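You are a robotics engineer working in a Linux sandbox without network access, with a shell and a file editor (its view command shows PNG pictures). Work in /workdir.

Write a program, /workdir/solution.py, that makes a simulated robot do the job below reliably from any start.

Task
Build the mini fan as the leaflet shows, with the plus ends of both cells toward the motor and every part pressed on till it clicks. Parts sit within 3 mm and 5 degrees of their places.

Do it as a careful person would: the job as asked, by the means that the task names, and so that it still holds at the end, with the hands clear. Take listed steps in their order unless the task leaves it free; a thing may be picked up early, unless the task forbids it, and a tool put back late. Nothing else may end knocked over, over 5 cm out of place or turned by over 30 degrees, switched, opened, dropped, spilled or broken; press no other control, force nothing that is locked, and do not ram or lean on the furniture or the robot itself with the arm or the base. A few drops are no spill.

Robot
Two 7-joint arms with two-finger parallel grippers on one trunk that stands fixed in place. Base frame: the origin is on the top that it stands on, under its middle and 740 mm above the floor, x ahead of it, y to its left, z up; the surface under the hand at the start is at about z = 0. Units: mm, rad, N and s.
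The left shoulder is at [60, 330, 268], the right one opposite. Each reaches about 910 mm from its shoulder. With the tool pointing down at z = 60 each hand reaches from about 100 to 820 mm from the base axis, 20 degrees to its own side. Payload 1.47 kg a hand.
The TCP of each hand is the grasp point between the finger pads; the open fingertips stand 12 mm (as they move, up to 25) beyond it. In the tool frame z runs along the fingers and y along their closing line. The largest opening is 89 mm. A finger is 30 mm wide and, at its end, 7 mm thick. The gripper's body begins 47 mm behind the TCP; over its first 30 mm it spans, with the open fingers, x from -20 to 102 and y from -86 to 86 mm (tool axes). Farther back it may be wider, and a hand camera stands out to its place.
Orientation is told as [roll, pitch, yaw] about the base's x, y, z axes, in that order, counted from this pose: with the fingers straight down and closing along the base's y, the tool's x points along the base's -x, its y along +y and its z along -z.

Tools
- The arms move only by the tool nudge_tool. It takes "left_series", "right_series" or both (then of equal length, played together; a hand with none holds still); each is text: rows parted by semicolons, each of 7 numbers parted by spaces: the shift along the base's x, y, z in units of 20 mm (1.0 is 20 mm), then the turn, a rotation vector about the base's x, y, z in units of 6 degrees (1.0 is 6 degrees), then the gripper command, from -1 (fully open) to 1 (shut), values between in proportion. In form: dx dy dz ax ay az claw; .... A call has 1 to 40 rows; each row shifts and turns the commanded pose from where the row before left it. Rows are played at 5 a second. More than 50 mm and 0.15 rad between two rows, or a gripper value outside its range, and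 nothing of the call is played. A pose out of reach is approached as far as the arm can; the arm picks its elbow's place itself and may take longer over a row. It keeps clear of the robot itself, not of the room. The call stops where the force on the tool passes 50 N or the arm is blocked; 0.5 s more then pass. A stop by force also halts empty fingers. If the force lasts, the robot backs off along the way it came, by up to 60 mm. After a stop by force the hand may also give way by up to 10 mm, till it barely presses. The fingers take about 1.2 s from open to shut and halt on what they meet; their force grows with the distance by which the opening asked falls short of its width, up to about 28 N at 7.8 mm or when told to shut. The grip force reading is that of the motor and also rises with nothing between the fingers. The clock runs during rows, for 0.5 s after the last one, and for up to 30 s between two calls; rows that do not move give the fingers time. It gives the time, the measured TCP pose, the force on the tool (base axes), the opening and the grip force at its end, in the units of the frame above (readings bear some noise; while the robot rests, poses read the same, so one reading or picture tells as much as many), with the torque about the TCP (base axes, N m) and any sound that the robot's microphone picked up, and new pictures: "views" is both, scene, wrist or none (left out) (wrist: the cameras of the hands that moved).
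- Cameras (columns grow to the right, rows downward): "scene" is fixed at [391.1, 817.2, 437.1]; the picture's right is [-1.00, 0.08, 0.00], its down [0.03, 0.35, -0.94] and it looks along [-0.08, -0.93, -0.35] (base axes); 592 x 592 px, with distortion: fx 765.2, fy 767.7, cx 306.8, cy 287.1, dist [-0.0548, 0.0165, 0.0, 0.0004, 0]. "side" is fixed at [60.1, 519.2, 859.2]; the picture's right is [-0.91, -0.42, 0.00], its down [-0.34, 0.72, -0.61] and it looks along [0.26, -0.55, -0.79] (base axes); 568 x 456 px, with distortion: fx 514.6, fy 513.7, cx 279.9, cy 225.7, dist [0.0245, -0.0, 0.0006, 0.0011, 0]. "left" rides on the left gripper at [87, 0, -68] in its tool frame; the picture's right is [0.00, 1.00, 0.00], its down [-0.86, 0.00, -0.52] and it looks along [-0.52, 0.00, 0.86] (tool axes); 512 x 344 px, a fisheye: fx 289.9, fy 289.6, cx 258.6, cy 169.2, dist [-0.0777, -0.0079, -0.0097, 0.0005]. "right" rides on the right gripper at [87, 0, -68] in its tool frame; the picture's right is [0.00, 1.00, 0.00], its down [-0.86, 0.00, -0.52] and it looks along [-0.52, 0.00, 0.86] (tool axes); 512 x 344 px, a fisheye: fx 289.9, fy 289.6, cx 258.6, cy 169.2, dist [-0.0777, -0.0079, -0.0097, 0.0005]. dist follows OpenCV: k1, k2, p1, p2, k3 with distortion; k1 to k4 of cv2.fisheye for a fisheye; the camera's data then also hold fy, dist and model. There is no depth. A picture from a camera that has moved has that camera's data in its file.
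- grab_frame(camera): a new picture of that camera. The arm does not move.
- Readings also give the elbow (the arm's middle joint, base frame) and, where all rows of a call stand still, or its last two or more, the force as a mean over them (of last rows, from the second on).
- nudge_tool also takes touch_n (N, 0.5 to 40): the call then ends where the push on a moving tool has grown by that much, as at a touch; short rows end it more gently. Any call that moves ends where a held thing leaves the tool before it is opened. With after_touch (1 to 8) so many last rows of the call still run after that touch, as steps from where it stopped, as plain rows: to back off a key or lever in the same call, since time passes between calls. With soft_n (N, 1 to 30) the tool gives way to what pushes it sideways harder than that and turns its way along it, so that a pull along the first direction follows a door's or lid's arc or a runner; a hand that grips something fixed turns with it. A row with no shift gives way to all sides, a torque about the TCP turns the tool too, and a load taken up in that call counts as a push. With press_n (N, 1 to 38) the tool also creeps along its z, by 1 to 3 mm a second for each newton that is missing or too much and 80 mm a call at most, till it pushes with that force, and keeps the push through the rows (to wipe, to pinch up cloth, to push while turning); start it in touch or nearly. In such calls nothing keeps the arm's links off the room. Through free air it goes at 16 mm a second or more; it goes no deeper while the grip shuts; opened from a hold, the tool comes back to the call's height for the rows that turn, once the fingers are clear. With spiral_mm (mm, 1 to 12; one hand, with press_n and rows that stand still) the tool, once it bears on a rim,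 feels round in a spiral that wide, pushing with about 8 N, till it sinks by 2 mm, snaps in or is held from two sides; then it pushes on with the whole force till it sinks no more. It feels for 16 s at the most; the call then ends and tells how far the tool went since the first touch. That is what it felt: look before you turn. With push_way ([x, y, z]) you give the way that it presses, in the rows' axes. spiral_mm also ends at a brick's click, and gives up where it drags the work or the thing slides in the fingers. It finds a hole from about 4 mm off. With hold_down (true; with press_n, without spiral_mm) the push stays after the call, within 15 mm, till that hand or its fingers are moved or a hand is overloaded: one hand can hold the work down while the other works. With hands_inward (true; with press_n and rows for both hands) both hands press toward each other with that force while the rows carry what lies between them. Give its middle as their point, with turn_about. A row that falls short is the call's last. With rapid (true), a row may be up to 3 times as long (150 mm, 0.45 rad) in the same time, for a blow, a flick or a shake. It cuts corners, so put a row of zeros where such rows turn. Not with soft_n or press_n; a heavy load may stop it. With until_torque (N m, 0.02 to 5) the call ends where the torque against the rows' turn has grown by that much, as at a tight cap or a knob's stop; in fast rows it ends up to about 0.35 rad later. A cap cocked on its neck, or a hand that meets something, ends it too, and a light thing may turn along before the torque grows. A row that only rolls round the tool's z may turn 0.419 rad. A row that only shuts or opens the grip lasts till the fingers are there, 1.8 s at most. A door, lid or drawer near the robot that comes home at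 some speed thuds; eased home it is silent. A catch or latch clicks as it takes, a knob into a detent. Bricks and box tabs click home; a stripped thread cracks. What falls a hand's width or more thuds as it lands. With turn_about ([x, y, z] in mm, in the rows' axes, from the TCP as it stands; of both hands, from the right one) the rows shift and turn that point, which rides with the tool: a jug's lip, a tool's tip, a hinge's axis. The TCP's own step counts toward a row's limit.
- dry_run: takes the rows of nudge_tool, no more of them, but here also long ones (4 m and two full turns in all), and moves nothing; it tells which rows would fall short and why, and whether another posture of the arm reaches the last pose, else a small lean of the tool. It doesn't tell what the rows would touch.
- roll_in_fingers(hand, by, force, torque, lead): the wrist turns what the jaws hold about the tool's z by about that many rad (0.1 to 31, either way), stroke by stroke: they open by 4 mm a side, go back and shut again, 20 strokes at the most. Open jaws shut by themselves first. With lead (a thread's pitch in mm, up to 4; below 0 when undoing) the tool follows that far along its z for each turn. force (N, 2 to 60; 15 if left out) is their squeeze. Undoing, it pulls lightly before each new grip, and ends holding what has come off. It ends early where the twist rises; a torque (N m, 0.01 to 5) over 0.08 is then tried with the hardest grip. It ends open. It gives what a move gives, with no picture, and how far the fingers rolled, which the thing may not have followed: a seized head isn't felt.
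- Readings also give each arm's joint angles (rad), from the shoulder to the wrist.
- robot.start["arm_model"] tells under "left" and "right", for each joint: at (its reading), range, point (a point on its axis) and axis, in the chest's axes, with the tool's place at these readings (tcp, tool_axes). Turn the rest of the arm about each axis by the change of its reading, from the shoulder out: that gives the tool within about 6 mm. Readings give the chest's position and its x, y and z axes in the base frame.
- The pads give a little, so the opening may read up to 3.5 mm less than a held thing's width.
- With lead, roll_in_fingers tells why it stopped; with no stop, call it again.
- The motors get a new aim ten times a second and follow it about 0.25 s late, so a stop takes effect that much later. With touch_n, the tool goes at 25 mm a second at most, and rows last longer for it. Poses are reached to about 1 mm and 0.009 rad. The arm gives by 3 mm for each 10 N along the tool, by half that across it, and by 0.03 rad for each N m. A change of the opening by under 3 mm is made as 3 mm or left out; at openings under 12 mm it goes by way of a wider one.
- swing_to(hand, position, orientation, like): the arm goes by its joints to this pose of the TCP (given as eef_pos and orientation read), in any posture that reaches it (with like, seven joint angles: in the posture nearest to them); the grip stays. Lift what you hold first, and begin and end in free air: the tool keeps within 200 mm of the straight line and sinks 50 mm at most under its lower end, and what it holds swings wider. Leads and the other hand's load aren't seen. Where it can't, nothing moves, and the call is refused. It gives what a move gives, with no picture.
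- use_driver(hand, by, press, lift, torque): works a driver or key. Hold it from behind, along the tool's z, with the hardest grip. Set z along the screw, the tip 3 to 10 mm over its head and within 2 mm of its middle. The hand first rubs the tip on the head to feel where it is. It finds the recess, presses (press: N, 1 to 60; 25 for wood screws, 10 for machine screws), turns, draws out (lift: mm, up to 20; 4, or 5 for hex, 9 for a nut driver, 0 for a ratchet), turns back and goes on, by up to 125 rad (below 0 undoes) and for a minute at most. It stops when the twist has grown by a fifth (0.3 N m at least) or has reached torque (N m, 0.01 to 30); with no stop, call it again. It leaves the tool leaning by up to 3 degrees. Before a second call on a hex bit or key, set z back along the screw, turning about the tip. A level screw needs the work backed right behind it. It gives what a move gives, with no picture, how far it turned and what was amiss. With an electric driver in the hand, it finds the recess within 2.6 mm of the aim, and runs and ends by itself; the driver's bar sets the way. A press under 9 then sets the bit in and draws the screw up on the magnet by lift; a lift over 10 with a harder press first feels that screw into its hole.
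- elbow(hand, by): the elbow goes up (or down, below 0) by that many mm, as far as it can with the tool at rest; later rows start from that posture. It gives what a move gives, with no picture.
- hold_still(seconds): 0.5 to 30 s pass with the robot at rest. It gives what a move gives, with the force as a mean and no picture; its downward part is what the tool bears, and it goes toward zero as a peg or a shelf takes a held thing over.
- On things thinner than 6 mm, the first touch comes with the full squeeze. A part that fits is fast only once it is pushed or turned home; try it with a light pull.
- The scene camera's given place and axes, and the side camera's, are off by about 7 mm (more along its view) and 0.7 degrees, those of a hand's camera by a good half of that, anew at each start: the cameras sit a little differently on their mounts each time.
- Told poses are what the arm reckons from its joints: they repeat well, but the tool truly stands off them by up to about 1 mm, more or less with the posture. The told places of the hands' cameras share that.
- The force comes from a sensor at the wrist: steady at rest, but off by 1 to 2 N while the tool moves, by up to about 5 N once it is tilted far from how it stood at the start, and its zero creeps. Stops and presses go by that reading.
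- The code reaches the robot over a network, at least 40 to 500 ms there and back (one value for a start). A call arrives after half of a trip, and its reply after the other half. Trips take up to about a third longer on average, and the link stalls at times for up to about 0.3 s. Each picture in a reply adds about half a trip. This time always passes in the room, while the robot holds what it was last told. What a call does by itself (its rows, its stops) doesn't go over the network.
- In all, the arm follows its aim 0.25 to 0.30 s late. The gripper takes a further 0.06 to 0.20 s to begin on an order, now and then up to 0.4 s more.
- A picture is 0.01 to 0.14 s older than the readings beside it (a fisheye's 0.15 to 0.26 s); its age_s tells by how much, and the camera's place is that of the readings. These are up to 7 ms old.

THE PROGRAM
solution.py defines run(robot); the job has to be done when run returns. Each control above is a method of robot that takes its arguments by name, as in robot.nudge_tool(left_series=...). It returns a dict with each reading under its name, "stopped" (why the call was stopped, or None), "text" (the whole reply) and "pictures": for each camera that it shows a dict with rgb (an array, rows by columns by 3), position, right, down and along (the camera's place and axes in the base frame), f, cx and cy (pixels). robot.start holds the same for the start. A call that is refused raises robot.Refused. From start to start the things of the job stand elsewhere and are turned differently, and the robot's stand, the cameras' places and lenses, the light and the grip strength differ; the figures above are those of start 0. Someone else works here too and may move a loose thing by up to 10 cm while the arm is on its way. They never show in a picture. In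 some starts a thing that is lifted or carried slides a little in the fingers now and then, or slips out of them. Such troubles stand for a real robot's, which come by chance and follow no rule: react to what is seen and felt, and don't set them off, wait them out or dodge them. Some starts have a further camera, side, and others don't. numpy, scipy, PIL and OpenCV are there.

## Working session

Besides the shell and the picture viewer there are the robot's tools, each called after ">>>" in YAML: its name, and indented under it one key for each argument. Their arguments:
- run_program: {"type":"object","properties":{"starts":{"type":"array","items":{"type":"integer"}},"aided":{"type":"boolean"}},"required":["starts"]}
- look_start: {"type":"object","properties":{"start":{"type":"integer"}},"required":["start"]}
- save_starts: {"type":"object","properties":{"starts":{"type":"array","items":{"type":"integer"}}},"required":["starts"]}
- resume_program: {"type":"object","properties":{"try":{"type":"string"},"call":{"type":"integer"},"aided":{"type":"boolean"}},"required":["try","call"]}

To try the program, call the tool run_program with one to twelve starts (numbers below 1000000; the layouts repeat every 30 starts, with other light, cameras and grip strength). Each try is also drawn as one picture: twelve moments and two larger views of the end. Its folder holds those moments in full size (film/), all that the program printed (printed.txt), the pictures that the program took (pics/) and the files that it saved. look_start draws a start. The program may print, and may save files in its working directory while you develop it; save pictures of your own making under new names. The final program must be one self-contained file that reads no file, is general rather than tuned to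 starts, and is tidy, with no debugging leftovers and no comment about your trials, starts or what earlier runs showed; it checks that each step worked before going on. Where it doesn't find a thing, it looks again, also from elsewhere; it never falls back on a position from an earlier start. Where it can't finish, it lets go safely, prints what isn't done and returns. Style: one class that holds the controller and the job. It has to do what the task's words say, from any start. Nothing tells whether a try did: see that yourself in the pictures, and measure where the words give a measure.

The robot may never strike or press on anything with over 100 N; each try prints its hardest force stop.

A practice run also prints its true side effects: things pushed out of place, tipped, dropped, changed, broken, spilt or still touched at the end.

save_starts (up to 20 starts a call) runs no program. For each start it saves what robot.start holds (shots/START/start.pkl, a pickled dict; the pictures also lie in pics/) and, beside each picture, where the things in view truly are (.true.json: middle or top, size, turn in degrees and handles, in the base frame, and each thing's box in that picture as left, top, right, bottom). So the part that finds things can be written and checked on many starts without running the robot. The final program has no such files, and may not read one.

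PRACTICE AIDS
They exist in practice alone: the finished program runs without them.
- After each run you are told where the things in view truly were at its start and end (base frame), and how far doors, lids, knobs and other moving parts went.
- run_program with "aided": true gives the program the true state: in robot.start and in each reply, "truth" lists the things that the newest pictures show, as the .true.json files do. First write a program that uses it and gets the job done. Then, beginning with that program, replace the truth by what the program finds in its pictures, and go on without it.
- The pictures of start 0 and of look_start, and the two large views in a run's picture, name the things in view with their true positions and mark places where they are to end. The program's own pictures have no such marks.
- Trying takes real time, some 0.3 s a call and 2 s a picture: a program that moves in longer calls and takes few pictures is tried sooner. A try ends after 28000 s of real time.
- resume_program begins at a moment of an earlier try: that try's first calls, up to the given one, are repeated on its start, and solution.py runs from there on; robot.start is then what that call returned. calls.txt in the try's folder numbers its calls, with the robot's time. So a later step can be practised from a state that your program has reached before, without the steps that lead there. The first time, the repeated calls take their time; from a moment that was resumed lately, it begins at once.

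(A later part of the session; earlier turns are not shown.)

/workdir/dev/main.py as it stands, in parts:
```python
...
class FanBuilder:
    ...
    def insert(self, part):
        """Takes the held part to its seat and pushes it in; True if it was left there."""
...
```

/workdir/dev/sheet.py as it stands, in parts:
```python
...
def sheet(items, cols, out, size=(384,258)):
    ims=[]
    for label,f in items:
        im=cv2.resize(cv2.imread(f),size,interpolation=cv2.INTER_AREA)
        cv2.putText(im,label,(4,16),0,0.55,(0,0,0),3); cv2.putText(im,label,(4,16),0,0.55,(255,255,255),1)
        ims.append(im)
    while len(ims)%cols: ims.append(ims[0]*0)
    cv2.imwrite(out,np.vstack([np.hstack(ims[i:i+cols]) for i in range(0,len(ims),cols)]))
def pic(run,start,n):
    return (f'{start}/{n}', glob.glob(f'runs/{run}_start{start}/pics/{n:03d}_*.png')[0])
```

```bash
cd /workdir; sed -n 780,1120p dev/main.py
```

```text
        """How and where a part lies; where it is hard to find, each hand searches by itself."""
        found = self.search(part, self.arms, [None] * (self.attempt == 0) + [0, 0, 1, 2])
        for arm in self.arms:
            if not found:
                self.change_to(arm, part)
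                found = self.search(part, [arm], range(len(OVERVIEWS)))
        if not found:
            raise RuntimeError(f"the {part.name} was not found")
        return found

    # ------------------------------------------------------------------ taking and fitting parts

    def finger_points(self, opening):
        """The corners and sides of both fingertips, in the hand's frame."""
        return np.array([[x, side * (opening / 2 + y), -self.fingertip(opening)]
                         for x in (-15, -7, 0, 7, 15) for y in (0, 8) for side in (1, -1)])

    def obstacles(self, part, pose):
        """A map of how badly things are in the fingertips' way round a part."""
        xy, on_stick, bare = pose[:2, 3], np.linalg.inv(self.arm.stick) @ pose, self.bare(self.near_views)
        if part.free == 0 and abs(on_stick[0, 0]) > 0.9 and on_stick[2, 3] > 17:
            return self.bumps  # it lies along the holder, which leaves room for the fingers
        if self.on_map(self.board, xy):
            return self.bumps + cv2.morphologyEx(self.board & (1 - bare), cv2.MORPH_OPEN, np.ones((10, 10)))
        leaflet = np.maximum(MAP[..., 0] - xy[0] - 7, 0) * (xy[0] > self.far_edge() - 5)
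        return self.bumps + 2 * cv2.dilate(bare, np.ones((3, 3))) + 0.1 * leaflet

    def lean(self, xy):
        """How far, and about which axis, a hand at a place must lean away from its column or the trunk's post."""
        near, out = max((clear - math.dist(xy, post), tuple(xy - post))
                        for post, clear in ((self.arm.shoulder, 185), (np.zeros(2), POST_CLEARANCE)))
        return max(near, 0) / 230, np.cross(UP, [*out, 0]) / math.hypot(*out)

    def grasps(self, part, pose):
        """Ways to take a part, the best first."""
        obstacles, nominal = self.obstacles(part, pose), self.arm.side * math.pi / 2
        options = []
        for (turn, width), aside, gap, extra, axis in product(part.grips, part.asides, (20, 9, 5), (0, 0.08, 0.17),
                                                              np.eye(3)[:2]):
            opening, usual = min(width + gap, FULL_OPENING), width == part.width
            if axis[0] and not (part.free == 0 and usual) or turn % 180 and abs(aside) > 12:
                continue  # the pads would not stay on the part
            pinch = pose @ spin(math.radians(turn)) @ frame([aside, 0, part.tips + 3])
            least, outward = self.lean(pinch[:2, 3])
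            gain = pinch[:3, :3] @ axis @ outward
            hand = pinch @ frame(turn=axis * math.copysign(least + extra, gain))
            hand = hand @ frame((self.fingertip(width) - 3) * UP)
            low = placed(hand, self.finger_points(width + 4))[:, 2].min() - self.surface(pose[:2, 3])
            hand = frame(max(1 - low, 0) * UP) @ hand
            tips, lens = placed(hand, self.finger_points(opening)), placed(hand, CAMERA)[:2]
            cost = 10 * self.on_map(obstacles, tips).mean() + 4 / gap + 2 * max(1 - low, 0)
            cost += 0.6 * (aside != 0) + 0.02 * abs(aside) + 0.6 * (not usual) + 0.3 * axis[1]
            cost += 30 * extra + 20 * (least + extra) * (1 - abs(gain)) + 20 * abs(pinch[2, 1])
            cost += 0.5 * abs(wrap(heading(hand) - nominal)) + 20 * max(abs(self.wrist(hand)) - 2.7, 0)
            cost += 2 * abs(math.sin(math.radians(turn))) * (part.free is None)
            cost += np.maximum(60 - np.hypot(*tips.T[:2]), 0).mean()  # the trunk's post, and the arm's own column
            cost += 2 * max(85 - min(math.hypot(*lens), math.dist(lens, self.arm.shoulder)), 0)
            options.append(Record(cost=cost, hand=hand, opening=opening, width=width, tips=tips,
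                                  plain=usual and aside == 0))
        return sorted(options, key=lambda option: option.cost)

    def holding(self):
        """Whether the part is still between the fingers."""
        if self.held and self.read("opening") < self.held.grasp.width - 5:
            self.held = None
        return self.held is not None

    def let_go(self, back=25):
        self.held = None
        self.grip(min(self.read("opening") + 14, FULL_OPENING))
        self.move(self.pose @ frame(back * UP), step=12)

    def shun(self, grasp):
        """Marks the places of the fingertips of a grasp that failed."""
        self.bumps += 0.3 * np.any([np.abs(MAP - tip[:2]).max(2) < 3 for tip in grasp.tips], 0)

    def pick(self, part, pose):
        """Takes hold of a part and notes how it lies in the hand; False if that failed."""
        for grasp in self.grasps(part, pose)[:150]:
            above = grasp.hand @ frame(45 * UP)
            if self.in_reach(above, grasp.hand):
                break
        else:
            raise RuntimeError(f"the {part.name} is out of reach")
        self.arm.claw = 1 - 2 * grasp.opening / FULL_OPENING
        self.move(above)
        if not self.land(grasp.hand):
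            self.shun(grasp)
            return False
        spread = LEVEL if tilt(pose) < 0.01 else HELD_BY_RIM
        seen, share = self.fit(part, [self.look()], pose, spread)
        if share < 0.35 or np.linalg.norm(seen[:3, 3] - pose[:3, 3]) > 3:
            self.shun(grasp)
            return False
        self.grip(0)
        view = self.look()
        if abs(self.read("opening") - grasp.width) > 4:
            self.shun(grasp)
            self.let_go()
            return False
        if part.slack is HELD_BY_FLATS and grasp.width == part.width:
            across = view.hand[:3, 1] * np.sign(view.hand[:3, 1] @ seen[:3, 1])
            seen[:3, :3] = Rotation.from_rotvec(shortest_turn(seen[:3, 1], across)).as_matrix() @ seen[:3, :3]
            spread = np.minimum(spread, (3, 3, 3, 0.004, 0.15, 0.004))
        pose, inward = self.fit(part, [view], seen, spread)[0], np.linalg.inv(view.hand)
        look = self.fit(part, [view], pose, part.slack)[0]
        self.held = Record(part=part, grasp=grasp, pose=inward @ pose, look=inward @ look)
        return True

    def check_hold(self):
        """Looks at the held part and follows it where it has slid in the fingers."""
        held, view = self.held, self.look()
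        before = view.hand @ held.look
        now, share = self.fit(held.part, [view], before, held.part.slack, (24, 16, 10, 7, 5, 3, 3))
        points = held.part.shapes[0][2]
        shift = self.project(view, placed(now, points)) - self.project(view, placed(before, points))
        if share > 0.4 and np.linalg.norm(shift, axis=1).max() > 2.2:
            look = np.linalg.inv(view.hand) @ now
            held.pose, held.look = look @ np.linalg.inv(held.look) @ held.pose, look

    def spoke_twist(self, part):
        """How far the spokes or blades of the held part are turned from the stick's axes."""
        view, (count, radius, height) = self.look(), part.spokes
        pose = self.fit(part, [view], view.hand @ self.held.look, part.slack)[0]
        hub = frame(placed(pose, height * UP), heading(self.arm.stick) * UP)
        angle = np.linspace(0, math.tau, 160, endpoint=False)
        pixels = self.project(view, placed(hub, radius * np.c_[np.cos(angle), np.sin(angle), 0 * angle]))
        covered = self.sample(view.masks[part.shapes[0][1]], pixels[None])[0]
        return np.angle(covered @ np.exp(1j * count * angle)) / count

    def hand_for(self, place):
        """The hand's pose at which the held part is at a place; a round part turns as suits the hand."""
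        part, pose = self.held.part, self.held.pose
        if part.free is not None:
            flip = pose[0, 0] < 0 if part.free == 0 else place[1, 0] * self.arm.side < 0
            plain = spin(math.pi * flip)
            turn = shortest_turn(plain[:3, part.free], pose[:3, part.free])
            pose = frame(pose[:3, 3], turn) @ plain
        return place @ np.linalg.inv(pose)

    def carry(self, hand):
        """Lifts the held part over all that is on its way and takes it above a hand pose."""
        start, end, socket = self.pose[:2, 3], hand[:2, 3], self.seat(MOTOR)[:2, 3]
        gap = np.linalg.norm(np.linspace(start, end, 50) - socket, axis=1).min() - self.held.part.blob[1] / 2
        clear = 9 + (min(STICK.head, 34 + 3 * len(self.done)) if gap < 45 and self.done else STICK.height)
        body = placed(self.held.pose, np.vstack([points for _, _, points in self.held.part.shapes]))
        body = np.vstack([body, self.finger_points(self.held.grasp.width)])
        height = clear - min((body @ pose[2, :3]).min() for pose in (self.pose, hand))
        above = hand.copy()
        above[2, 3] = max(self.arm.floor + height, self.pose[2, 3])
        return self.rise(height, step=15) and self.holding() and self.move(above, step=25) and self.holding()

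    def push(self, part, home, most, lowest=-2.5):
        """Feels its way straight down to a pose, giving way sideways, until the part clicks or will not go.

        Ends with the push taken off, at the latest at the lowest height over the pose, and tells that height.
        """
        idle, aim = self.read("contact_force"), self.pose[:3, 3]
        outward = (aim[:2] - self.arm.shoulder) / np.linalg.norm(aim[:2] - self.arm.shoulder)
        touched, load, height = False, 0, math.inf
        for _ in range(45):
            force, off = self.read("contact_force") - idle, self.pose[:3, 3] - home[:3, 3]
            height = off[2]
            limit = most if height < part.guided else part.gentle
            if self.clicked() and height < 2 or force[2] > limit or height < lowest:
                break
            if self.held and not self.holding():
                break
            touching = np.linalg.norm(force) > 1.2
            touched |= touching
            sideways = 0.12 * force[:2] if touching else -0.5 * off[:2] * (not touched)
            bearing = force[2] if force[2] > 1 else 0
            sideways, load = sideways - 0.23 * (bearing - load) * outward, bearing  # the arm bends outward under load
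            step = np.r_[sideways, -2 if not touched else -1 if force[2] < 5 else -1.5]
            aim = aim + step
            if not self.shift(step):
                aim = self.pose[:3, 3]
        self.shift(self.pose[:3, 3] - aim)
        return height

    def set_down(self):
        """Stands the held part on a bare spot of the board and lets go."""
        part = self.held.part
        spot = self.free_spot([*self.near_views, self.wide_view], self.pose[:3, 3], part.blob[1] / 2 + 25)
        hand = self.hand_for(frame([*spot, self.arm.floor + part.rests[0]], heading(self.arm.stick) * UP))
        if self.carry(hand) and self.move(frame(6 * UP) @ hand, step=5, touch_n=5):
            self.move(frame(-3 * UP) @ hand, step=1, touch_n=3)
        self.let_go()

    def turn_over(self, part):
        """Holds a fallen part out to the other hand, which takes it the right way up and stands it down."""
        held, giver = self.held, self.arm
        taker = next(arm for arm in self.arms if arm is not giver)
        second = frame([held.part.second, 0, part.tips - 3 + self.fingertip(part.width)])
        relative = held.pose @ spin(-heading(held.pose)) @ held.part.upright @ second
        meeting = frame([390, 0, giver.floor + 190], [taker.side * -math.pi / 2, 0, 0])
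        meeting = meeting @ spin(math.pi * (taker.side > 0))
        if not (self.rise(170) and self.holding()):
            return
        self.swing(meeting @ np.linalg.inv(relative))
        if self.holding():
            hand = taker.stick @ np.linalg.inv(giver.stick) @ self.pose @ relative
            self.arm, self.held, taker.parked = taker, None, False
            self.grip(min(part.width + 30, FULL_OPENING))
            self.swing(hand @ frame(60 * UP))
            if self.land(hand):
                self.grip(0)
            if -4 < self.read("opening") - part.width < 7:
                self.arm, held = giver, Record(part=part, grasp=Record(width=part.width), pose=np.linalg.inv(second))
            self.let_go(60)
            self.park()
            self.arm, self.held = taker if self.arm is giver else giver, held
        self.swing(self.stand(meeting[:2, 3], 170, self.arm.side * math.pi / 2))
        if self.holding():
            self.set_down()

    def awkward(self, hand):
        """Whether the fingers would be in the way at the seat with the hand so."""
        return tilt(hand) > 0.2 or abs((np.linalg.inv(self.arm.stick) @ hand)[1, 0]) > 0.55

    def straighten(self, place):
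        """Turns the held part to its place's heading where it has turned between the fingers."""
        for _ in range(3):
            self.check_hold()
            pose = self.pose @ self.held.pose
            twist = wrap(heading(place) - heading(pose))
            if abs(twist) < 0.03:
                return
            self.move(frame(pose[:3, 3], twist * UP) @ frame(-pose[:3, 3]) @ self.pose)

    def insert(self, part):
        """Takes the held part to its seat and pushes it in; True if it was left there."""
        if not self.awkward(self.hand_for(self.seat(part))):
            for along, across in ((0, 0), (0, 0), (1.3, 0), (-1.3, 0), (0, 1.3), (0, -1.3), (2.6, 0), (-2.6, 0)):
                place = self.seat(part) @ frame([along, across, 0])
                if not self.carry(self.hand_for(place)):
                    break
                self.check_hold()
                if not self.holding() or self.awkward(self.hand_for(place)):
                    break
                if part.spokes:
                    place = place @ spin(-self.spoke_twist(part))
                home = self.hand_for(place)
                self.land(frame((part.entry + 2.5) * UP) @ home)
                if part is DISH:  # the motor leaves it room to turn, and the catch keeps it as it then is
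                    self.push(part, home, part.gentle, lowest=part.guided)
                    if not self.holding():
                        break
                    self.straighten(place)
                height = self.push(part, self.hand_for(place), 22)
                if not self.holding():
                    break
                if self.clicked() or height < part.guided:
                    self.let_go()
                    return True
        if self.holding():
            self.set_down()
        return False

    def press(self, part):
        """Presses a part that sits in its seat home with the fingertips."""
        home = self.seat(part) @ frame((part.top + self.fingertip(part.thumb)) * UP)
        home = frame(home[:3, 3], self.arm.side * math.pi / 2 * UP)
        self.grip(part.thumb)
        self.move(frame(35 * UP) @ home)
        self.land(frame((part.guided + 4) * UP) @ home)
        self.push(part, home, 28)
        self.move(frame(25 * UP) @ self.pose, step=12)

    def sits(self, part, pose):
        """Whether a part is in its seat: home if it has clicked, else ready to be pressed."""
        off = np.linalg.inv(self.seat(part)) @ pose
        above, slant, twist = (3, 0.09, 0.08) if self.clicked() else (part.guided + 1, 0.14, 0.05)
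        axis = 0 if part.free == 0 else 2
        return (np.hypot(*off[:2, 3]) < 2.5 and -3 < off[2, 3] < above and off[axis, axis] > math.cos(slant)
                and (part.free is not None or abs(off[1, 0]) < twist))

    def build_in(self, part):
        """Fits one part, starting over whenever it is lost or will not go in."""
        self.sounds, self.bumps[:] = [], 0
        at_seat, presses = False, 0
        for self.attempt in range(16):
            if at_seat:
                pose, share = self.fit(part, [self.inspect(part)], self.seat(part), SEATED)
                at_seat = share > 0.3 and self.sits(part, pose) and (self.clicked() or presses < 2)
            if not at_seat:
                lie, pose = self.find(part)
                at_seat = lie is part and self.sits(part, pose)
                if not at_seat and self.clicked() and np.linalg.norm((pose - self.seat(part))[:2, 3]) < 4:
                    self.askew.append(part)  # a pull on it would only lift the stick out of its cradle
                    at_seat = True
            if at_seat and self.clicked():
                self.done.append(part)
                return
            if at_seat and presses < 3:
                self.press(part)
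                presses += 1
                continue
            at_seat, presses = False, 0
            if self.pick(lie, pose):
                if not self.held.grasp.plain:
                    self.set_down()
                elif lie is part:
                    at_seat = self.insert(part)
                else:
                    self.turn_over(part)
            self.held = None
            self.rise(90)
        raise RuntimeError(f"the {part.name} did not click home")

    # ------------------------------------------------------------------ the job

    def run(self):
        try:
            for self.arm in self.arms:
                self.park()
            for arm in self.arms:
                self.use(arm)
                self.calibrate()
            for part in PARTS:
                self.build_in(part)
            print("The fan is built: all seven parts have clicked.")
        except (RuntimeError, self.robot.Refused) as trouble:
            print(f"Stopped: {trouble}. Not fitted:", ", ".join(part.name for part in PARTS[len(self.done):]))
        for part in self.askew:
            print(f"Not right: the {part.name} seems to have clicked on askew.")
        try:
            if self.holding():
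                self.set_down()
            for self.arm in sorted(self.arms, key=lambda arm: arm is not self.arm):
                self.park()
        except (RuntimeError, self.robot.Refused) as trouble:
            print(f"The hands could not be parked: {trouble}.")


def run(robot):
    FanBuilder(robot).run()
```

```bash
cd /workdir; cat dev/x_holder.py; cat dev/sheet.py; sed -n 150,230p runs/053_start106/log.txt | cut -c1-260; cat runs/053_start106/printed.txt | tail -20
```

```text
# practice only: lets cells go just over the holder, a little off their seats
import zlib
def TEST(b):
    seed = zlib.crc32(np.array(b.robot.start['left_joint angles']).tobytes())
    rng = np.random.default_rng(seed + __SEED__); build = b.build_in
    find = b.find
    def refind(part):
        b.attempt = max(b.attempt, 1)
        return find(part)
    def spoiled(part):
        b.attempt = 0; b.find = find
        if part.free != 0:
            if len(b.done) > 5: raise RuntimeError('end of test')
            return b.done.append(part)
        for _ in range(3):
            lie, pose = b.find(part)
            off = [rng.choice([-1, 1]) * rng.uniform(3, 9), rng.uniform(-1, 1), 0]
            if b.pick(part, pose) and b.carry(b.hand_for(b.seat(part) @ frame(off))):
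                b.let_go(); break
            b.attempt += 1
        L('SPOILED', off); b.find = refind; build(part)
    b.build_in = spoiled
    b.run()
import sys, glob, cv2, numpy as np
def sheet(items, cols, out, size=(384,258)):
    ims=[]
    for label,f in items:
        im=cv2.resize(cv2.imread(f),size,interpolation=cv2.INTER_AREA)
        cv2.putText(im,label,(4,16),0,0.55,(0,0,0),3); cv2.putText(im,label,(4,16),0,0.55,(255,255,255),1)
        ims.append(im)
    while len(ims)%cols: ims.append(ims[0]*0)
    cv2.imwrite(out,np.vstack([np.hstack(ims[i:i+cols]) for i in range(0,len(ims),cols)]))
def pic(run,start,n):
    return (f'{start}/{n}', glob.glob(f'runs/{run}_start{start}/pics/{n:03d}_*.png')[0])
316.9    pic 46 4_pick [([299.0, 78.0, 49.0], -90.0, 36, 39.0), ([298.0, 227.0, 32.0], -93.0, 133, 22.0)]
316.9 fit first cell [view] P(298.6,227.6,32.4|0.0,-0.0,-93.4) [3,3,0.05,0.00,0.00,0.10] => [P(298.7,227.5,32.4|0.0,-0.0,-93.4),0.96] 
319.7    pic 47 4_pick [([299.0, 78.0, 49.0], -90.0, 36, 39.0), ([298.0, 226.0, 33.0], -93.0, 138, 22.0)]
319.7 fit first cell [view] P(298.7,227.5,32.4|-0.3,-0.0,-93.3) [3.0, 3.0, 0.05, 0.0, 0.0, 0.0] => [P(299.4,227.8,32.4|-0.3,-0.0,-93.2),0.93] 
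319.7 fit first cell [view] P(299.4,227.8,32.4|-0.3,-0.0,-93.2) [3,0.50,3,0.00,0.15,0.00] => [P(299.4,228.0,32.3|-0.3,0.3,-93.2),0.92] 
319.7 pick first cell P(298.6,227.6,32.4|0.0,-0.0,-93.4) => True P(-0.2,-1.0,-21.7|-0.0,-0.1,-179.9) P(298.5,228.0,54.1|0.3,-0.1,86.7) w13.9 True
325.3    pic 48 4_check_hold [([299.0, 78.0, 49.0], -90.0, 36, 39.0), ([360.0, 50.0, 68.0], -91.0, 139, 57.0)]
325.3 fit first cell [view] P(361.6,51.7,66.9|0.1,0.4,-90.4) [3,0.50,3,0.00,0.15,0.00] [24,16,10,7,5,3] => [P(361.1,51.2,67.4|0.1,0.9,-90.3),0.92] 
325.3 check_hold  => None P(-0.2,-1.0,-21.7|-0.0,-0.1,-179.9) P(360.5,51.6,88.7|-0.1,-0.2,89.5) w13.9 True
338.1 push first cell P(360.7,52.0,66.4|0.0,-0.1,89.8) 22 => -3.50 14.9:0 12.7:0 10.3:0 8.3:0 6.2:-0 5.0:0 2.8:0 0.6:0 -1.5:0 -3.5:0 -2.8:0
341.2 insert first cell => True 
347.9    pic 49 4_inspect [([299.0, 78.0, 49.0], -90.0, 36, 39.0), ([360.0, 51.0, 32.0], -90.0, 119, 23.0)]
347.9 fit first cell [view] P(361.8,51.9,44.7|0.0,0.0,-90.1) [1,1,2,0.05,0.10,0.10] => [P(361.8,51.7,42.8|0.0,1.9,-89.3),0.43] 
347.9 sits first cell P(361.8,51.7,42.8|0.0,1.9,-89.3) => True 
362.2 push first cell P(361.8,51.9,76.0|0.0,0.0,90.0) 28 => -3.01 9.6:0 7.7:0 5.4:-0 3.3:0 1.5:0 -0.8:0 -3.0:0 -3.0:0
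363.9 press first cell => None 
370.0    pic 50 4_inspect [([299.0, 78.0, 49.0], -90.0, 36, 39.0), ([360.0, 51.0, 32.0], -90.0, 119, 23.0)]
370.0 fit first cell [view] P(361.8,51.9,44.7|0.0,0.0,-90.1) [1,1,2,0.05,0.10,0.10] => [P(361.7,50.8,41.2|0.1,12.1,-89.6),0.76] 
370.0 sits first cell P(361.7,50.8,41.2|0.1,12.1,-89.6) => False 
371.6    swing left [1.066, -0.141, -0.342, 2.393, -0.051, 0.883, -0.813] -> [0.986, -0.468, -0.059, 2.278, -0.028, 1.332, -2.204] [269.3, 59.8, 300.0]
376.1    pic 51 4_overview [([299.0, 78.0, 49.0], -90.0, 36, 39.0), ([360.0, 51.0, 32.0], -90.0, 119, 23.0)]
376.1 sight first cell view => [blob[362.0, 58.0]40x16,blob[307.0, 88.0]43x19] 
376.1    swing left [0.986, -0.468, -0.061, 2.278, -0.028, 1.33, -2.203] -> [0.78, -0.204, -0.155, 2.51, -0.042, 0.841, -0.918] [362.6, 112.8, 145.5]
379.7    pic 52 4_survey [([299.0, 78.0, 49.0], -90.0, 36, 39.0), ([360.0, 51.0, 32.0], -90.0, 119, 23.0)]
379.7 sight first cell view => [blob[362.0, 59.0]41x14,blob[294.0, 94.0]47x19] 
382.8    pic 53 4_survey [([299.0, 78.0, 49.0], -90.0, 36, 39.0), ([360.0, 51.0, 32.0], -90.0, 119, 23.0)]
382.8 match first cell [view,view] blob[362.0, 59.0]41x14 => [P(361.5,51.5,32.4|-0.0,-0.0,-89.9),0.89] 
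382.8 locate first cell [view,view] blob[362.0, 59.0]41x14 => [first cell,P(361.5,51.5,32.4|-0.0,-0.0,-89.9)] 
382.8 sits first cell P(361.5,51.5,32.4|-0.0,-0.0,-89.9) => False 
384.6    !! nudge_tool stopped in row 7 (left hand): the force on the tool changed by as much as was asked; the commanded pose now lies on the row's line, as far along as the tool got
388.4    pic 54 4_pick [([299.0, 78.0, 49.0], -90.0, 36, 39.0), ([360.0, 51.0, 32.0], -90.0, 119, 23.0)]
388.4 fit first cell [view] P(361.5,51.5,32.4|-0.0,-0.0,-89.9) [3,3,0.05,0.00,0.00,0.10] => [P(361.3,51.3,32.4|-0.0,-0.0,-89.9),0.83] 
391.1    pic 55 4_pick [([299.0, 78.0, 49.0], -90.0, 36, 39.0), ([362.0, 50.0, 32.0], -90.0, 123, 22.0)]
391.1 fit first cell [view] P(361.3,51.3,32.4|0.1,-0.0,-90.0) [3.0, 3.0, 0.05, 0.0, 0.0, 0.0] => [P(362.7,50.9,32.4|0.1,-0.0,-90.0),0.74] 
391.1 fit first cell [view] P(362.7,50.9,32.4|0.1,-0.0,-90.0) [3,0.50,3,0.00,0.15,0.00] => [P(362.7,51.4,31.5|0.1,-0.6,-90.0),0.74] 
391.1 pick first cell P(361.5,51.5,32.4|-0.0,-0.0,-89.9) => True P(-20.8,-0.9,-25.5|-0.0,0.2,180.0) P(361.8,71.8,57.8|-0.1,0.3,90.0) w12.8 False
391.1    !! nudge_tool stopped in row 3 (left hand): the held thing left the tool; the commanded pose is now the measured one
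395.4 set_down  => None 
398.4    swing left [0.792, -0.159, -0.084, 2.419, -0.014, 0.876, -0.852] -> [1.004, -0.471, -0.079, 2.279, -0.033, 1.332, -2.203] [269.7, 60.7, 299.9]
403.7    pic 56 4_overview [([299.0, 78.0, 49.0], -90.0, 36, 39.0), ([366.0, 50.0, 32.0], -91.0, 76, 24.0)]
403.7 sight first cell view => [blob[369.0, 56.0]39x17,blob[308.0, 88.0]42x18] 
403.7    swing left [1.004, -0.468, -0.079, 2.278, -0.031, 1.332, -2.201] -> [0.792, -0.188, -0.176, 2.496, -0.04, 0.831, -0.92] [369.4, 111.2, 145.7]
407.4    pic 57 4_survey [([299.0, 78.0, 49.0], -90.0, 36, 39.0), ([366.0, 50.0, 32.0], -91.0, 76, 24.0)]
407.4 sight first cell view => [blob[369.0, 58.0]41x15,blob[293.0, 94.0]47x19] 
410.5    pic 58 4_survey [([299.0, 78.0, 49.0], -90.0, 36, 39.0), ([366.0, 50.0, 32.0], -91.0, 76, 24.0)]
410.5 match first cell [view,view] blob[369.0, 58.0]41x15 => [P(367.8,50.7,32.4|0.0,0.0,-91.6),0.89] 
410.5 locate first cell [view,view] blob[369.0, 58.0]41x15 => [first cell,P(367.8,50.7,32.4|0.0,0.0,-91.6)] 
410.5 sits first cell P(367.8,50.7,32.4|0.0,0.0,-91.6) => False 
412.3    !! nudge_tool stopped in row 7 (left hand): the force on the tool changed by as much as was asked; the commanded pose now lies on the row's line, as far along as the tool got
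416.2    pic 59 4_pick [([299.0, 78.0, 49.0], -90.0, 36, 39.0), ([366.0, 50.0, 32.0], -91.0, 76, 24.0)]
416.2 fit first cell [view] P(367.8,50.7,32.4|0.0,0.0,-91.6) [3,3,0.05,0.00,0.00,0.10] => [P(367.6,50.3,32.4|0.0,-0.0,-91.8),0.86] 
418.9    pic 60 4_pick [([299.0, 78.0, 49.0], -90.0, 36, 39.0), ([367.0, 50.0, 32.0], -92.0, 78, 24.0)]
418.9 fit first cell [view] P(367.6,50.3,32.4|-0.1,-0.0,-91.6) [3.0, 3.0, 0.05, 0.0, 0.0, 0.0] => [P(367.6,50.2,32.4|-0.1,-0.0,-91.7),0.78] 
418.9 fit first cell [view] P(367.6,50.2,32.4|-0.1,-0.0,-91.7) [3,0.50,3,0.00,0.15,0.00] => [P(367.5,50.2,32.1|-0.1,-1.0,-91.8),0.78] 
418.9 pick first cell P(367.8,50.7,32.4|0.0,0.0,-91.6) => True P(-18.7,-0.8,-25.0|0.0,-0.1,179.9) P(367.3,68.9,57.5|0.1,-0.1,88.4) w13.3 False
418.9    !! nudge_tool stopped in row 3 (left hand): the held thing left the tool; the commanded pose is now the measured one
423.4 set_down  => None 
426.3    swing left [0.806, -0.131, -0.103, 2.391, -0.021, 0.881, -0.876] -> [0.998, -0.471, -0.072, 2.281, -0.035, 1.33, -2.203] [269.7, 60.4, 300.0]
431.6    pic 61 4_overview [([299.0, 78.0, 49.0], -90.0, 36, 39.0), ([366.0, 49.0, 32.0], -94.0, 56, 22.0)]
431.6 sight first cell view => [blob[369.0, 56.0]40x16,blob[308.0, 87.0]43x18] 
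431.6    swing left [0.998, -0.471, -0.072, 2.281, -0.035, 1.33, -2.203] -> [0.785, -0.192, -0.166, 2.499, -0.045, 0.833, -0.92] [368.3, 111.7, 145.5]
435.3    pic 62 4_survey [([299.0, 78.0, 49.0], -90.0, 36, 39.0), ([366.0, 49.0, 32.0], -94.0, 56, 22.0)]
435.3 sight first cell view => [blob[368.0, 57.0]41x15,blob[294.0, 94.0]46x18] 
438.4    pic 63 4_survey [([299.0, 78.0, 49.0], -90.0, 36, 39.0), ([366.0, 49.0, 32.0], -94.0, 56, 22.0)]
438.4 match first cell [view,view] blob[368.0, 57.0]41x15 => [P(367.1,50.0,32.4|0.0,-0.0,-94.6),0.76] 
438.4 locate first cell [view,view] blob[368.0, 57.0]41x15 => [first cell,P(367.1,50.0,32.4|0.0,-0.0,-94.6)] 
438.4 sits first cell P(367.1,50.0,32.4|0.0,-0.0,-94.6) => False 
440.8    !! nudge_tool stopped in row 6 (left hand): the force on the tool changed by as much as was asked; the commanded pose now lies on the row's line, as far along as the tool got
444.6    pic 64 4_pick [([299.0, 78.0, 49.0], -90.0, 36, 39.0), ([366.0, 49.0, 32.0], -94.0, 56, 22.0)]
444.6 fit first cell [view] P(367.1,50.0,32.4|0.0,-0.0,-94.6) [3,3,0.05,0.00,0.00,0.10] => [P(366.9,49.8,32.4|0.0,-0.0,-94.7),0.70] 
447.4    pic 65 4_pick [([299.0, 78.0, 49.0], -90.0, 36, 39.0), ([366.0, 49.0, 32.0], -95.0, 55, 22.0)]
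447.4 fit first cell [view] P(366.9,49.8,32.4|-0.2,-0.0,-94.8) [3.0, 3.0, 0.05, 0.0, 0.0, 0.0] => [P(367.0,49.6,32.4|-0.2,-0.0,-94.8),0.64] 
447.4 fit first cell [view] P(367.0,49.6,32.4|-0.2,-0.0,-94.8) [3,0.50,3,0.00,0.15,0.00] => [P(367.0,49.6,32.1|-0.2,-1.0,-94.9),0.66] 
447.4 pick first cell P(367.1,50.0,32.4|0.0,-0.0,-94.6) => True P(-21.5,-0.8,-25.0|0.0,-0.3,180.0) P(368.1,71.0,57.5|0.2,-0.2,85.2) w13.3 False
447.4    !! nudge_tool stopped in row 3 (left hand): the held thing left the tool; the commanded pose is now the measured one
451.8 set_down  => None 
454.7    swing left [0.796, -0.133, -0.094, 2.393, -0.019, 0.881, -0.939] -> [0.986, -0.473, -0.063, 2.285, -0.03, 1.325, -2.206] [270.0, 60.2, 299.9]
459.9    pic 66 4_overview [([299.0, 78.0, 49.0], -90.0, 36, 39.0), ([364.0, 49.0, 32.0], -90.0, 41, 22.0)]
459.9 sight first cell view => [blob[366.0, 55.0]41x16,blob[306.0, 88.0]43x18] 
459.9    swing left [0.986, -0.469, -0.061, 2.279, -0.03, 1.33, -2.204] -> [0.782, -0.188, -0.157, 2.498, -0.044, 0.834, -0.915] [367.0, 110.4, 145.0]
463.6    pic 67 4_survey [([299.0, 78.0, 49.0], -90.0, 36, 39.0), ([364.0, 49.0, 32.0], -90.0, 41, 22.0)]
Stopped: practice limit. Not fitted: first cell, second cell, cover
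```

```bash
cd /workdir; python -c "
import sys; sys.path.insert(0,'dev')
from sheet import *
sheet([pic('053',106,n) for n in (17,25,26,27,29,30,31,36,37,38,49,52)],3,'m1.png',(512,344))"
```

```text
Traceback (most recent call last):
  File "<string>", line 4, in <module>
    sheet([pic('053',106,n) for n in (17,25,26,27,29,30,31,36,37,38,49,52)],3,'m1.png',(512,344))
           ~~~^^^^^^^^^^^^^
  File "/workdir/dev/sheet.py", line 11, in pic
    return (f'{start}/{n}', glob.glob(f'runs/{run}_start{start}/pics/{n:03d}_*.png')[0])
                            ~~~~~~~~~~~~~~~~~~~~~~~~~~~~~~~~~~~~~~~~~~~~~~~~~~~~~~~~^^^
IndexError: list index out of range
```

View /workdir/m1.png

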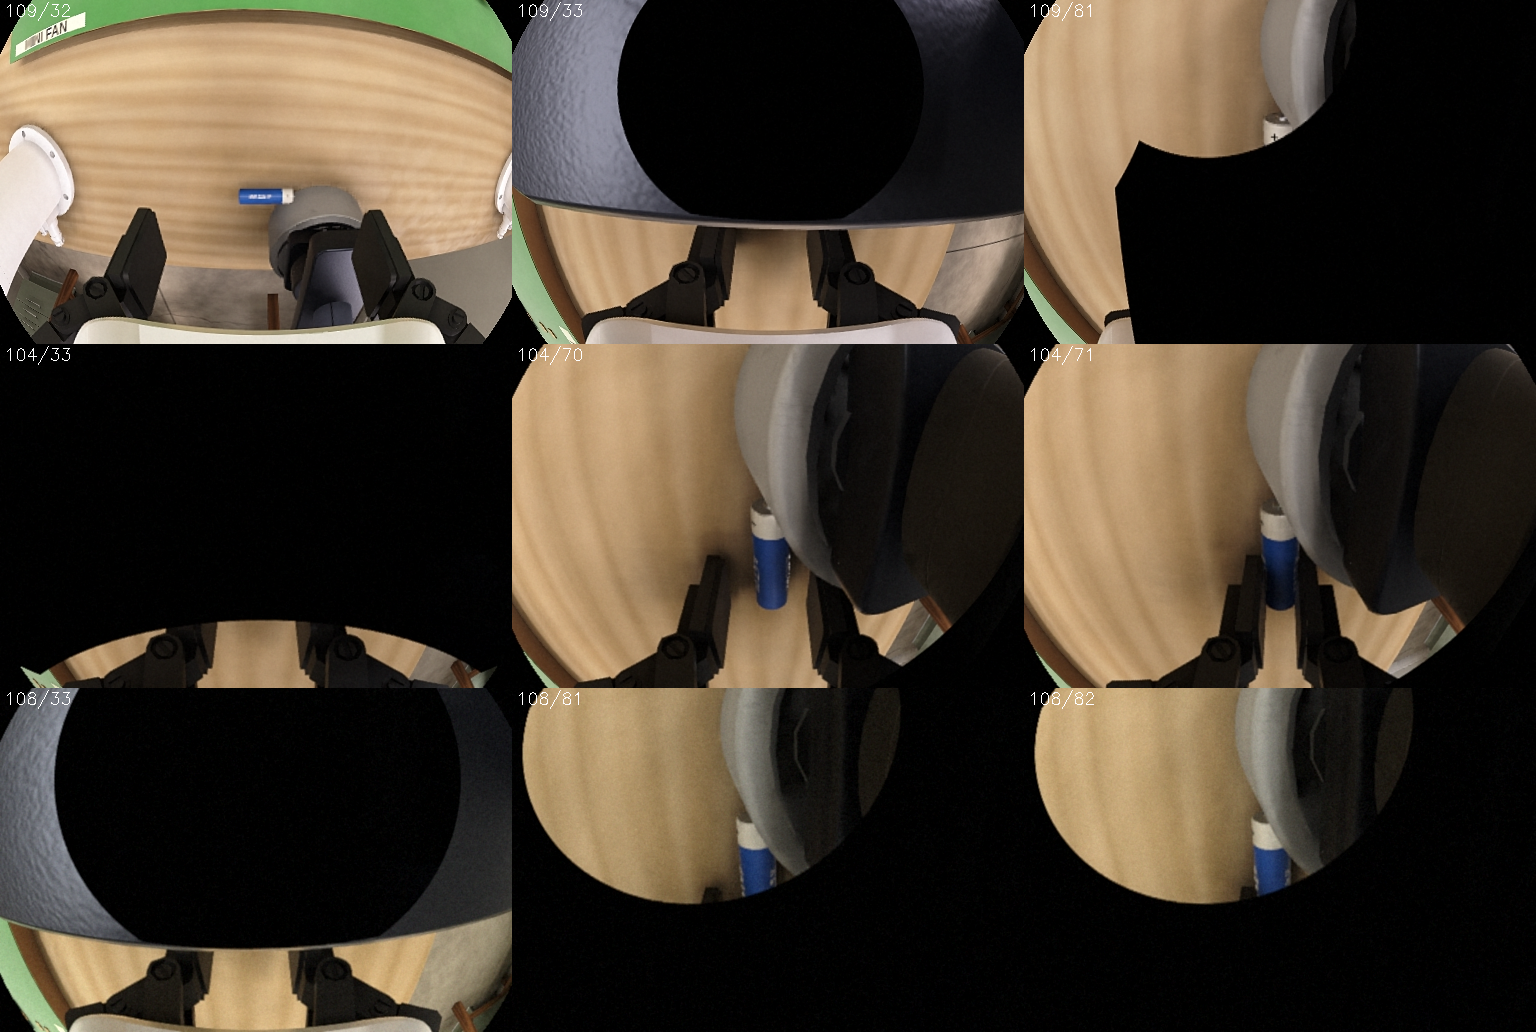

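```bash
cd /workdir; ls runs/053_start106/pics | tr '\n' ' '; ls runs/053_start106/film
```

```text
000_left.json 000_left.png 000_right.json 000_right.png 000_scene.json 000_scene.png 000_side.json 000_side.png 010_left.json 010_left.png 031_left.json 031_left.png 034_left.json 034_left.png 038_left.json 038_left.png 041_left.json 041_left.png 045_left.json 045_left.png 049_left.json 049_left.png 052_left.json 052_left.png 061_right.json 061_right.png 082_right.json 082_right.png 085_right.json 085_right.png 089_right.json 089_right.png 092_right.json 092_right.png 096_right.json 096_right.png 100_right.json 100_right.png 103_right.json 103_right.png 112_left.json 112_left.png 117_left.json 117_left.png 122_left.json 122_left.png 125_left.json 125_left.png 131_left.json 131_left.png 135_left.json 135_left.png 138_left.json 138_left.png 146_left.json 146_left.png 149_left.json 149_left.png 160_left.json 160_left.png 163_left.json 163_left.png 166_left.json 166_left.png 174_left.json 174_left.png 177_left.json 177_left.png 182_left.json 182_left.png 193_left.json 193_left.png 202_left.json 202_left.png 210_left.json 210_left.png 220_left.json 220_left.png 229_left.json 229_left.png 238_left.json 238_left.png 248_left.json 248_left.png 268_left.json 268_left.png 272_left.json 272_left.png 275_left.json 275_left.png 280_left.json 280_left.png 283_left.json 283_left.png 291_left.json 291_left.png 294_left.json 294_left.png 297_left.json 297_left.png 303_left.json 303_left.png 306_left.json 306_left.png 310_left.json 310_left.png 334_left.json 334_left.png 354_left.json 354_left.png 359_left.json 359_left.png 362_left.json 362_left.png 365_left.json 365_left.png 371_left.json 371_left.png 374_left.json 374_left.png 383_left.json 383_left.png 386_left.json 386_left.png 390_left.json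 390_left.png 395_left.json 395_left.png 398_left.json 398_left.png 408_left.json 408_left.png 411_left.json 411_left.png 414_left.json 414_left.png 419_left.json 419_left.png 422_left.json 422_left.png 432_left.json 432_left.png 435_left.json 435_left.png 438_left.json 438_left.png 448_left.json 448_left.png 451_left.json 451_left.png 454_left.json 454_left.png 460_left.json 460_left.png 463_left.json 463_left.png 476_left.json 476_left.png 479_left.json 479_left.png 482_left.json 482_left.png 490_left.json 490_left.png 493_left.json 493_left.png 497_left.json 497_left.png 00_0s.png
01_23s.png
02_49s.png
03_84s.png
04_110s.png
05_139s.png
06_173s.png
07_215s.png
08_267s.png
09_367s.png
10_455s.png
11_559s.png
```

View /workdir/runs/053_start106/film.png

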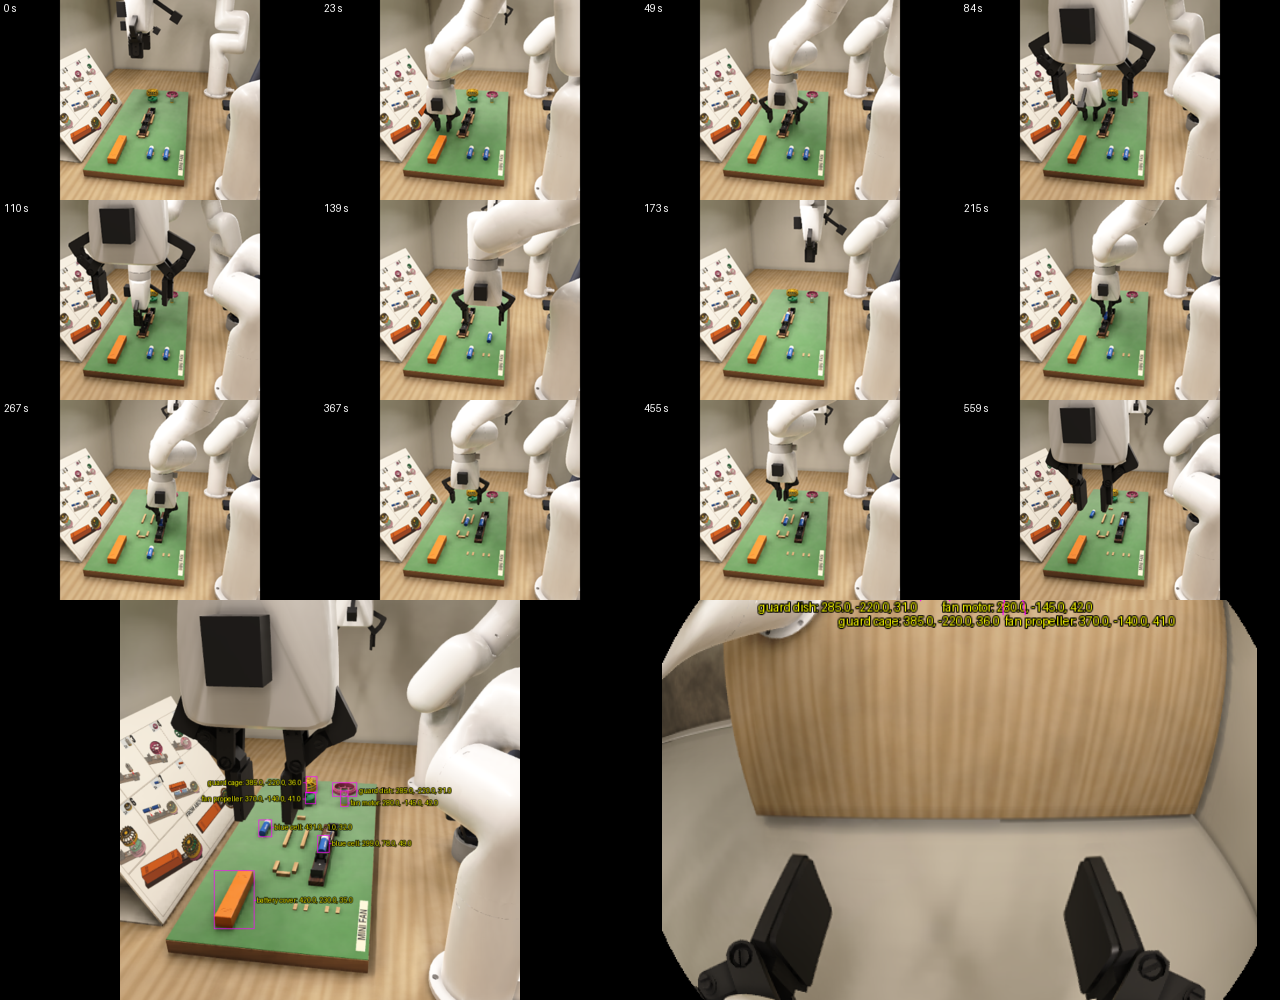

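```bash
cd /workdir; python -c "
import sys; sys.path.insert(0,'dev')
from sheet import *
sheet([pic('053',106,n) for n in (160,163,166,174,177,182,193,248,268)],3,'m1.png',(512,344))"; grep -n -i "heard\|snap" runs/053_start106/calls.txt | head; sed -n 148,195p runs/053_start106/calls.txt | cut -c1-200
```

```text
148 190.1 s nudge_tool
149 191.2 s hold_still
150 191.3 s grab_frame
151 192.9 s nudge_tool
152 194.3 s nudge_tool
153 195.4 s hold_still
154 195.6 s grab_frame
155 197.1 s nudge_tool
156 198.0 s nudge_tool
157 198.9 s nudge_tool
158 199.8 s nudge_tool
159 200.6 s nudge_tool
160 201.5 s nudge_tool
161 202.8 s nudge_tool
162 204.1 s nudge_tool
163 205.2 s hold_still
164 205.3 s grab_frame
165 206.6 s nudge_tool
166 207.5 s nudge_tool
167 208.4 s nudge_tool
168 209.2 s nudge_tool
169 210.1 s nudge_tool
170 211.4 s nudge_tool
171 212.7 s nudge_tool
172 213.8 s hold_still
173 213.8 s grab_frame
174 215.2 s nudge_tool
175 216.1 s nudge_tool
176 217.0 s nudge_tool
177 218.2 s nudge_tool
178 219.5 s nudge_tool
179 220.6 s hold_still
180 220.7 s grab_frame
181 222.1 s nudge_tool
182 223.0 s nudge_tool
183 223.9 s nudge_tool
184 224.7 s nudge_tool
185 225.8 s nudge_tool
186 227.0 s nudge_tool
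187 228.3 s nudge_tool
188 229.4 s hold_still
189 229.5 s grab_frame
190 230.9 s nudge_tool
191 231.8 s nudge_tool
192 232.7 s nudge_tool
193 233.5 s nudge_tool
194 234.4 s nudge_tool
195 235.7 s nudge_tool
```

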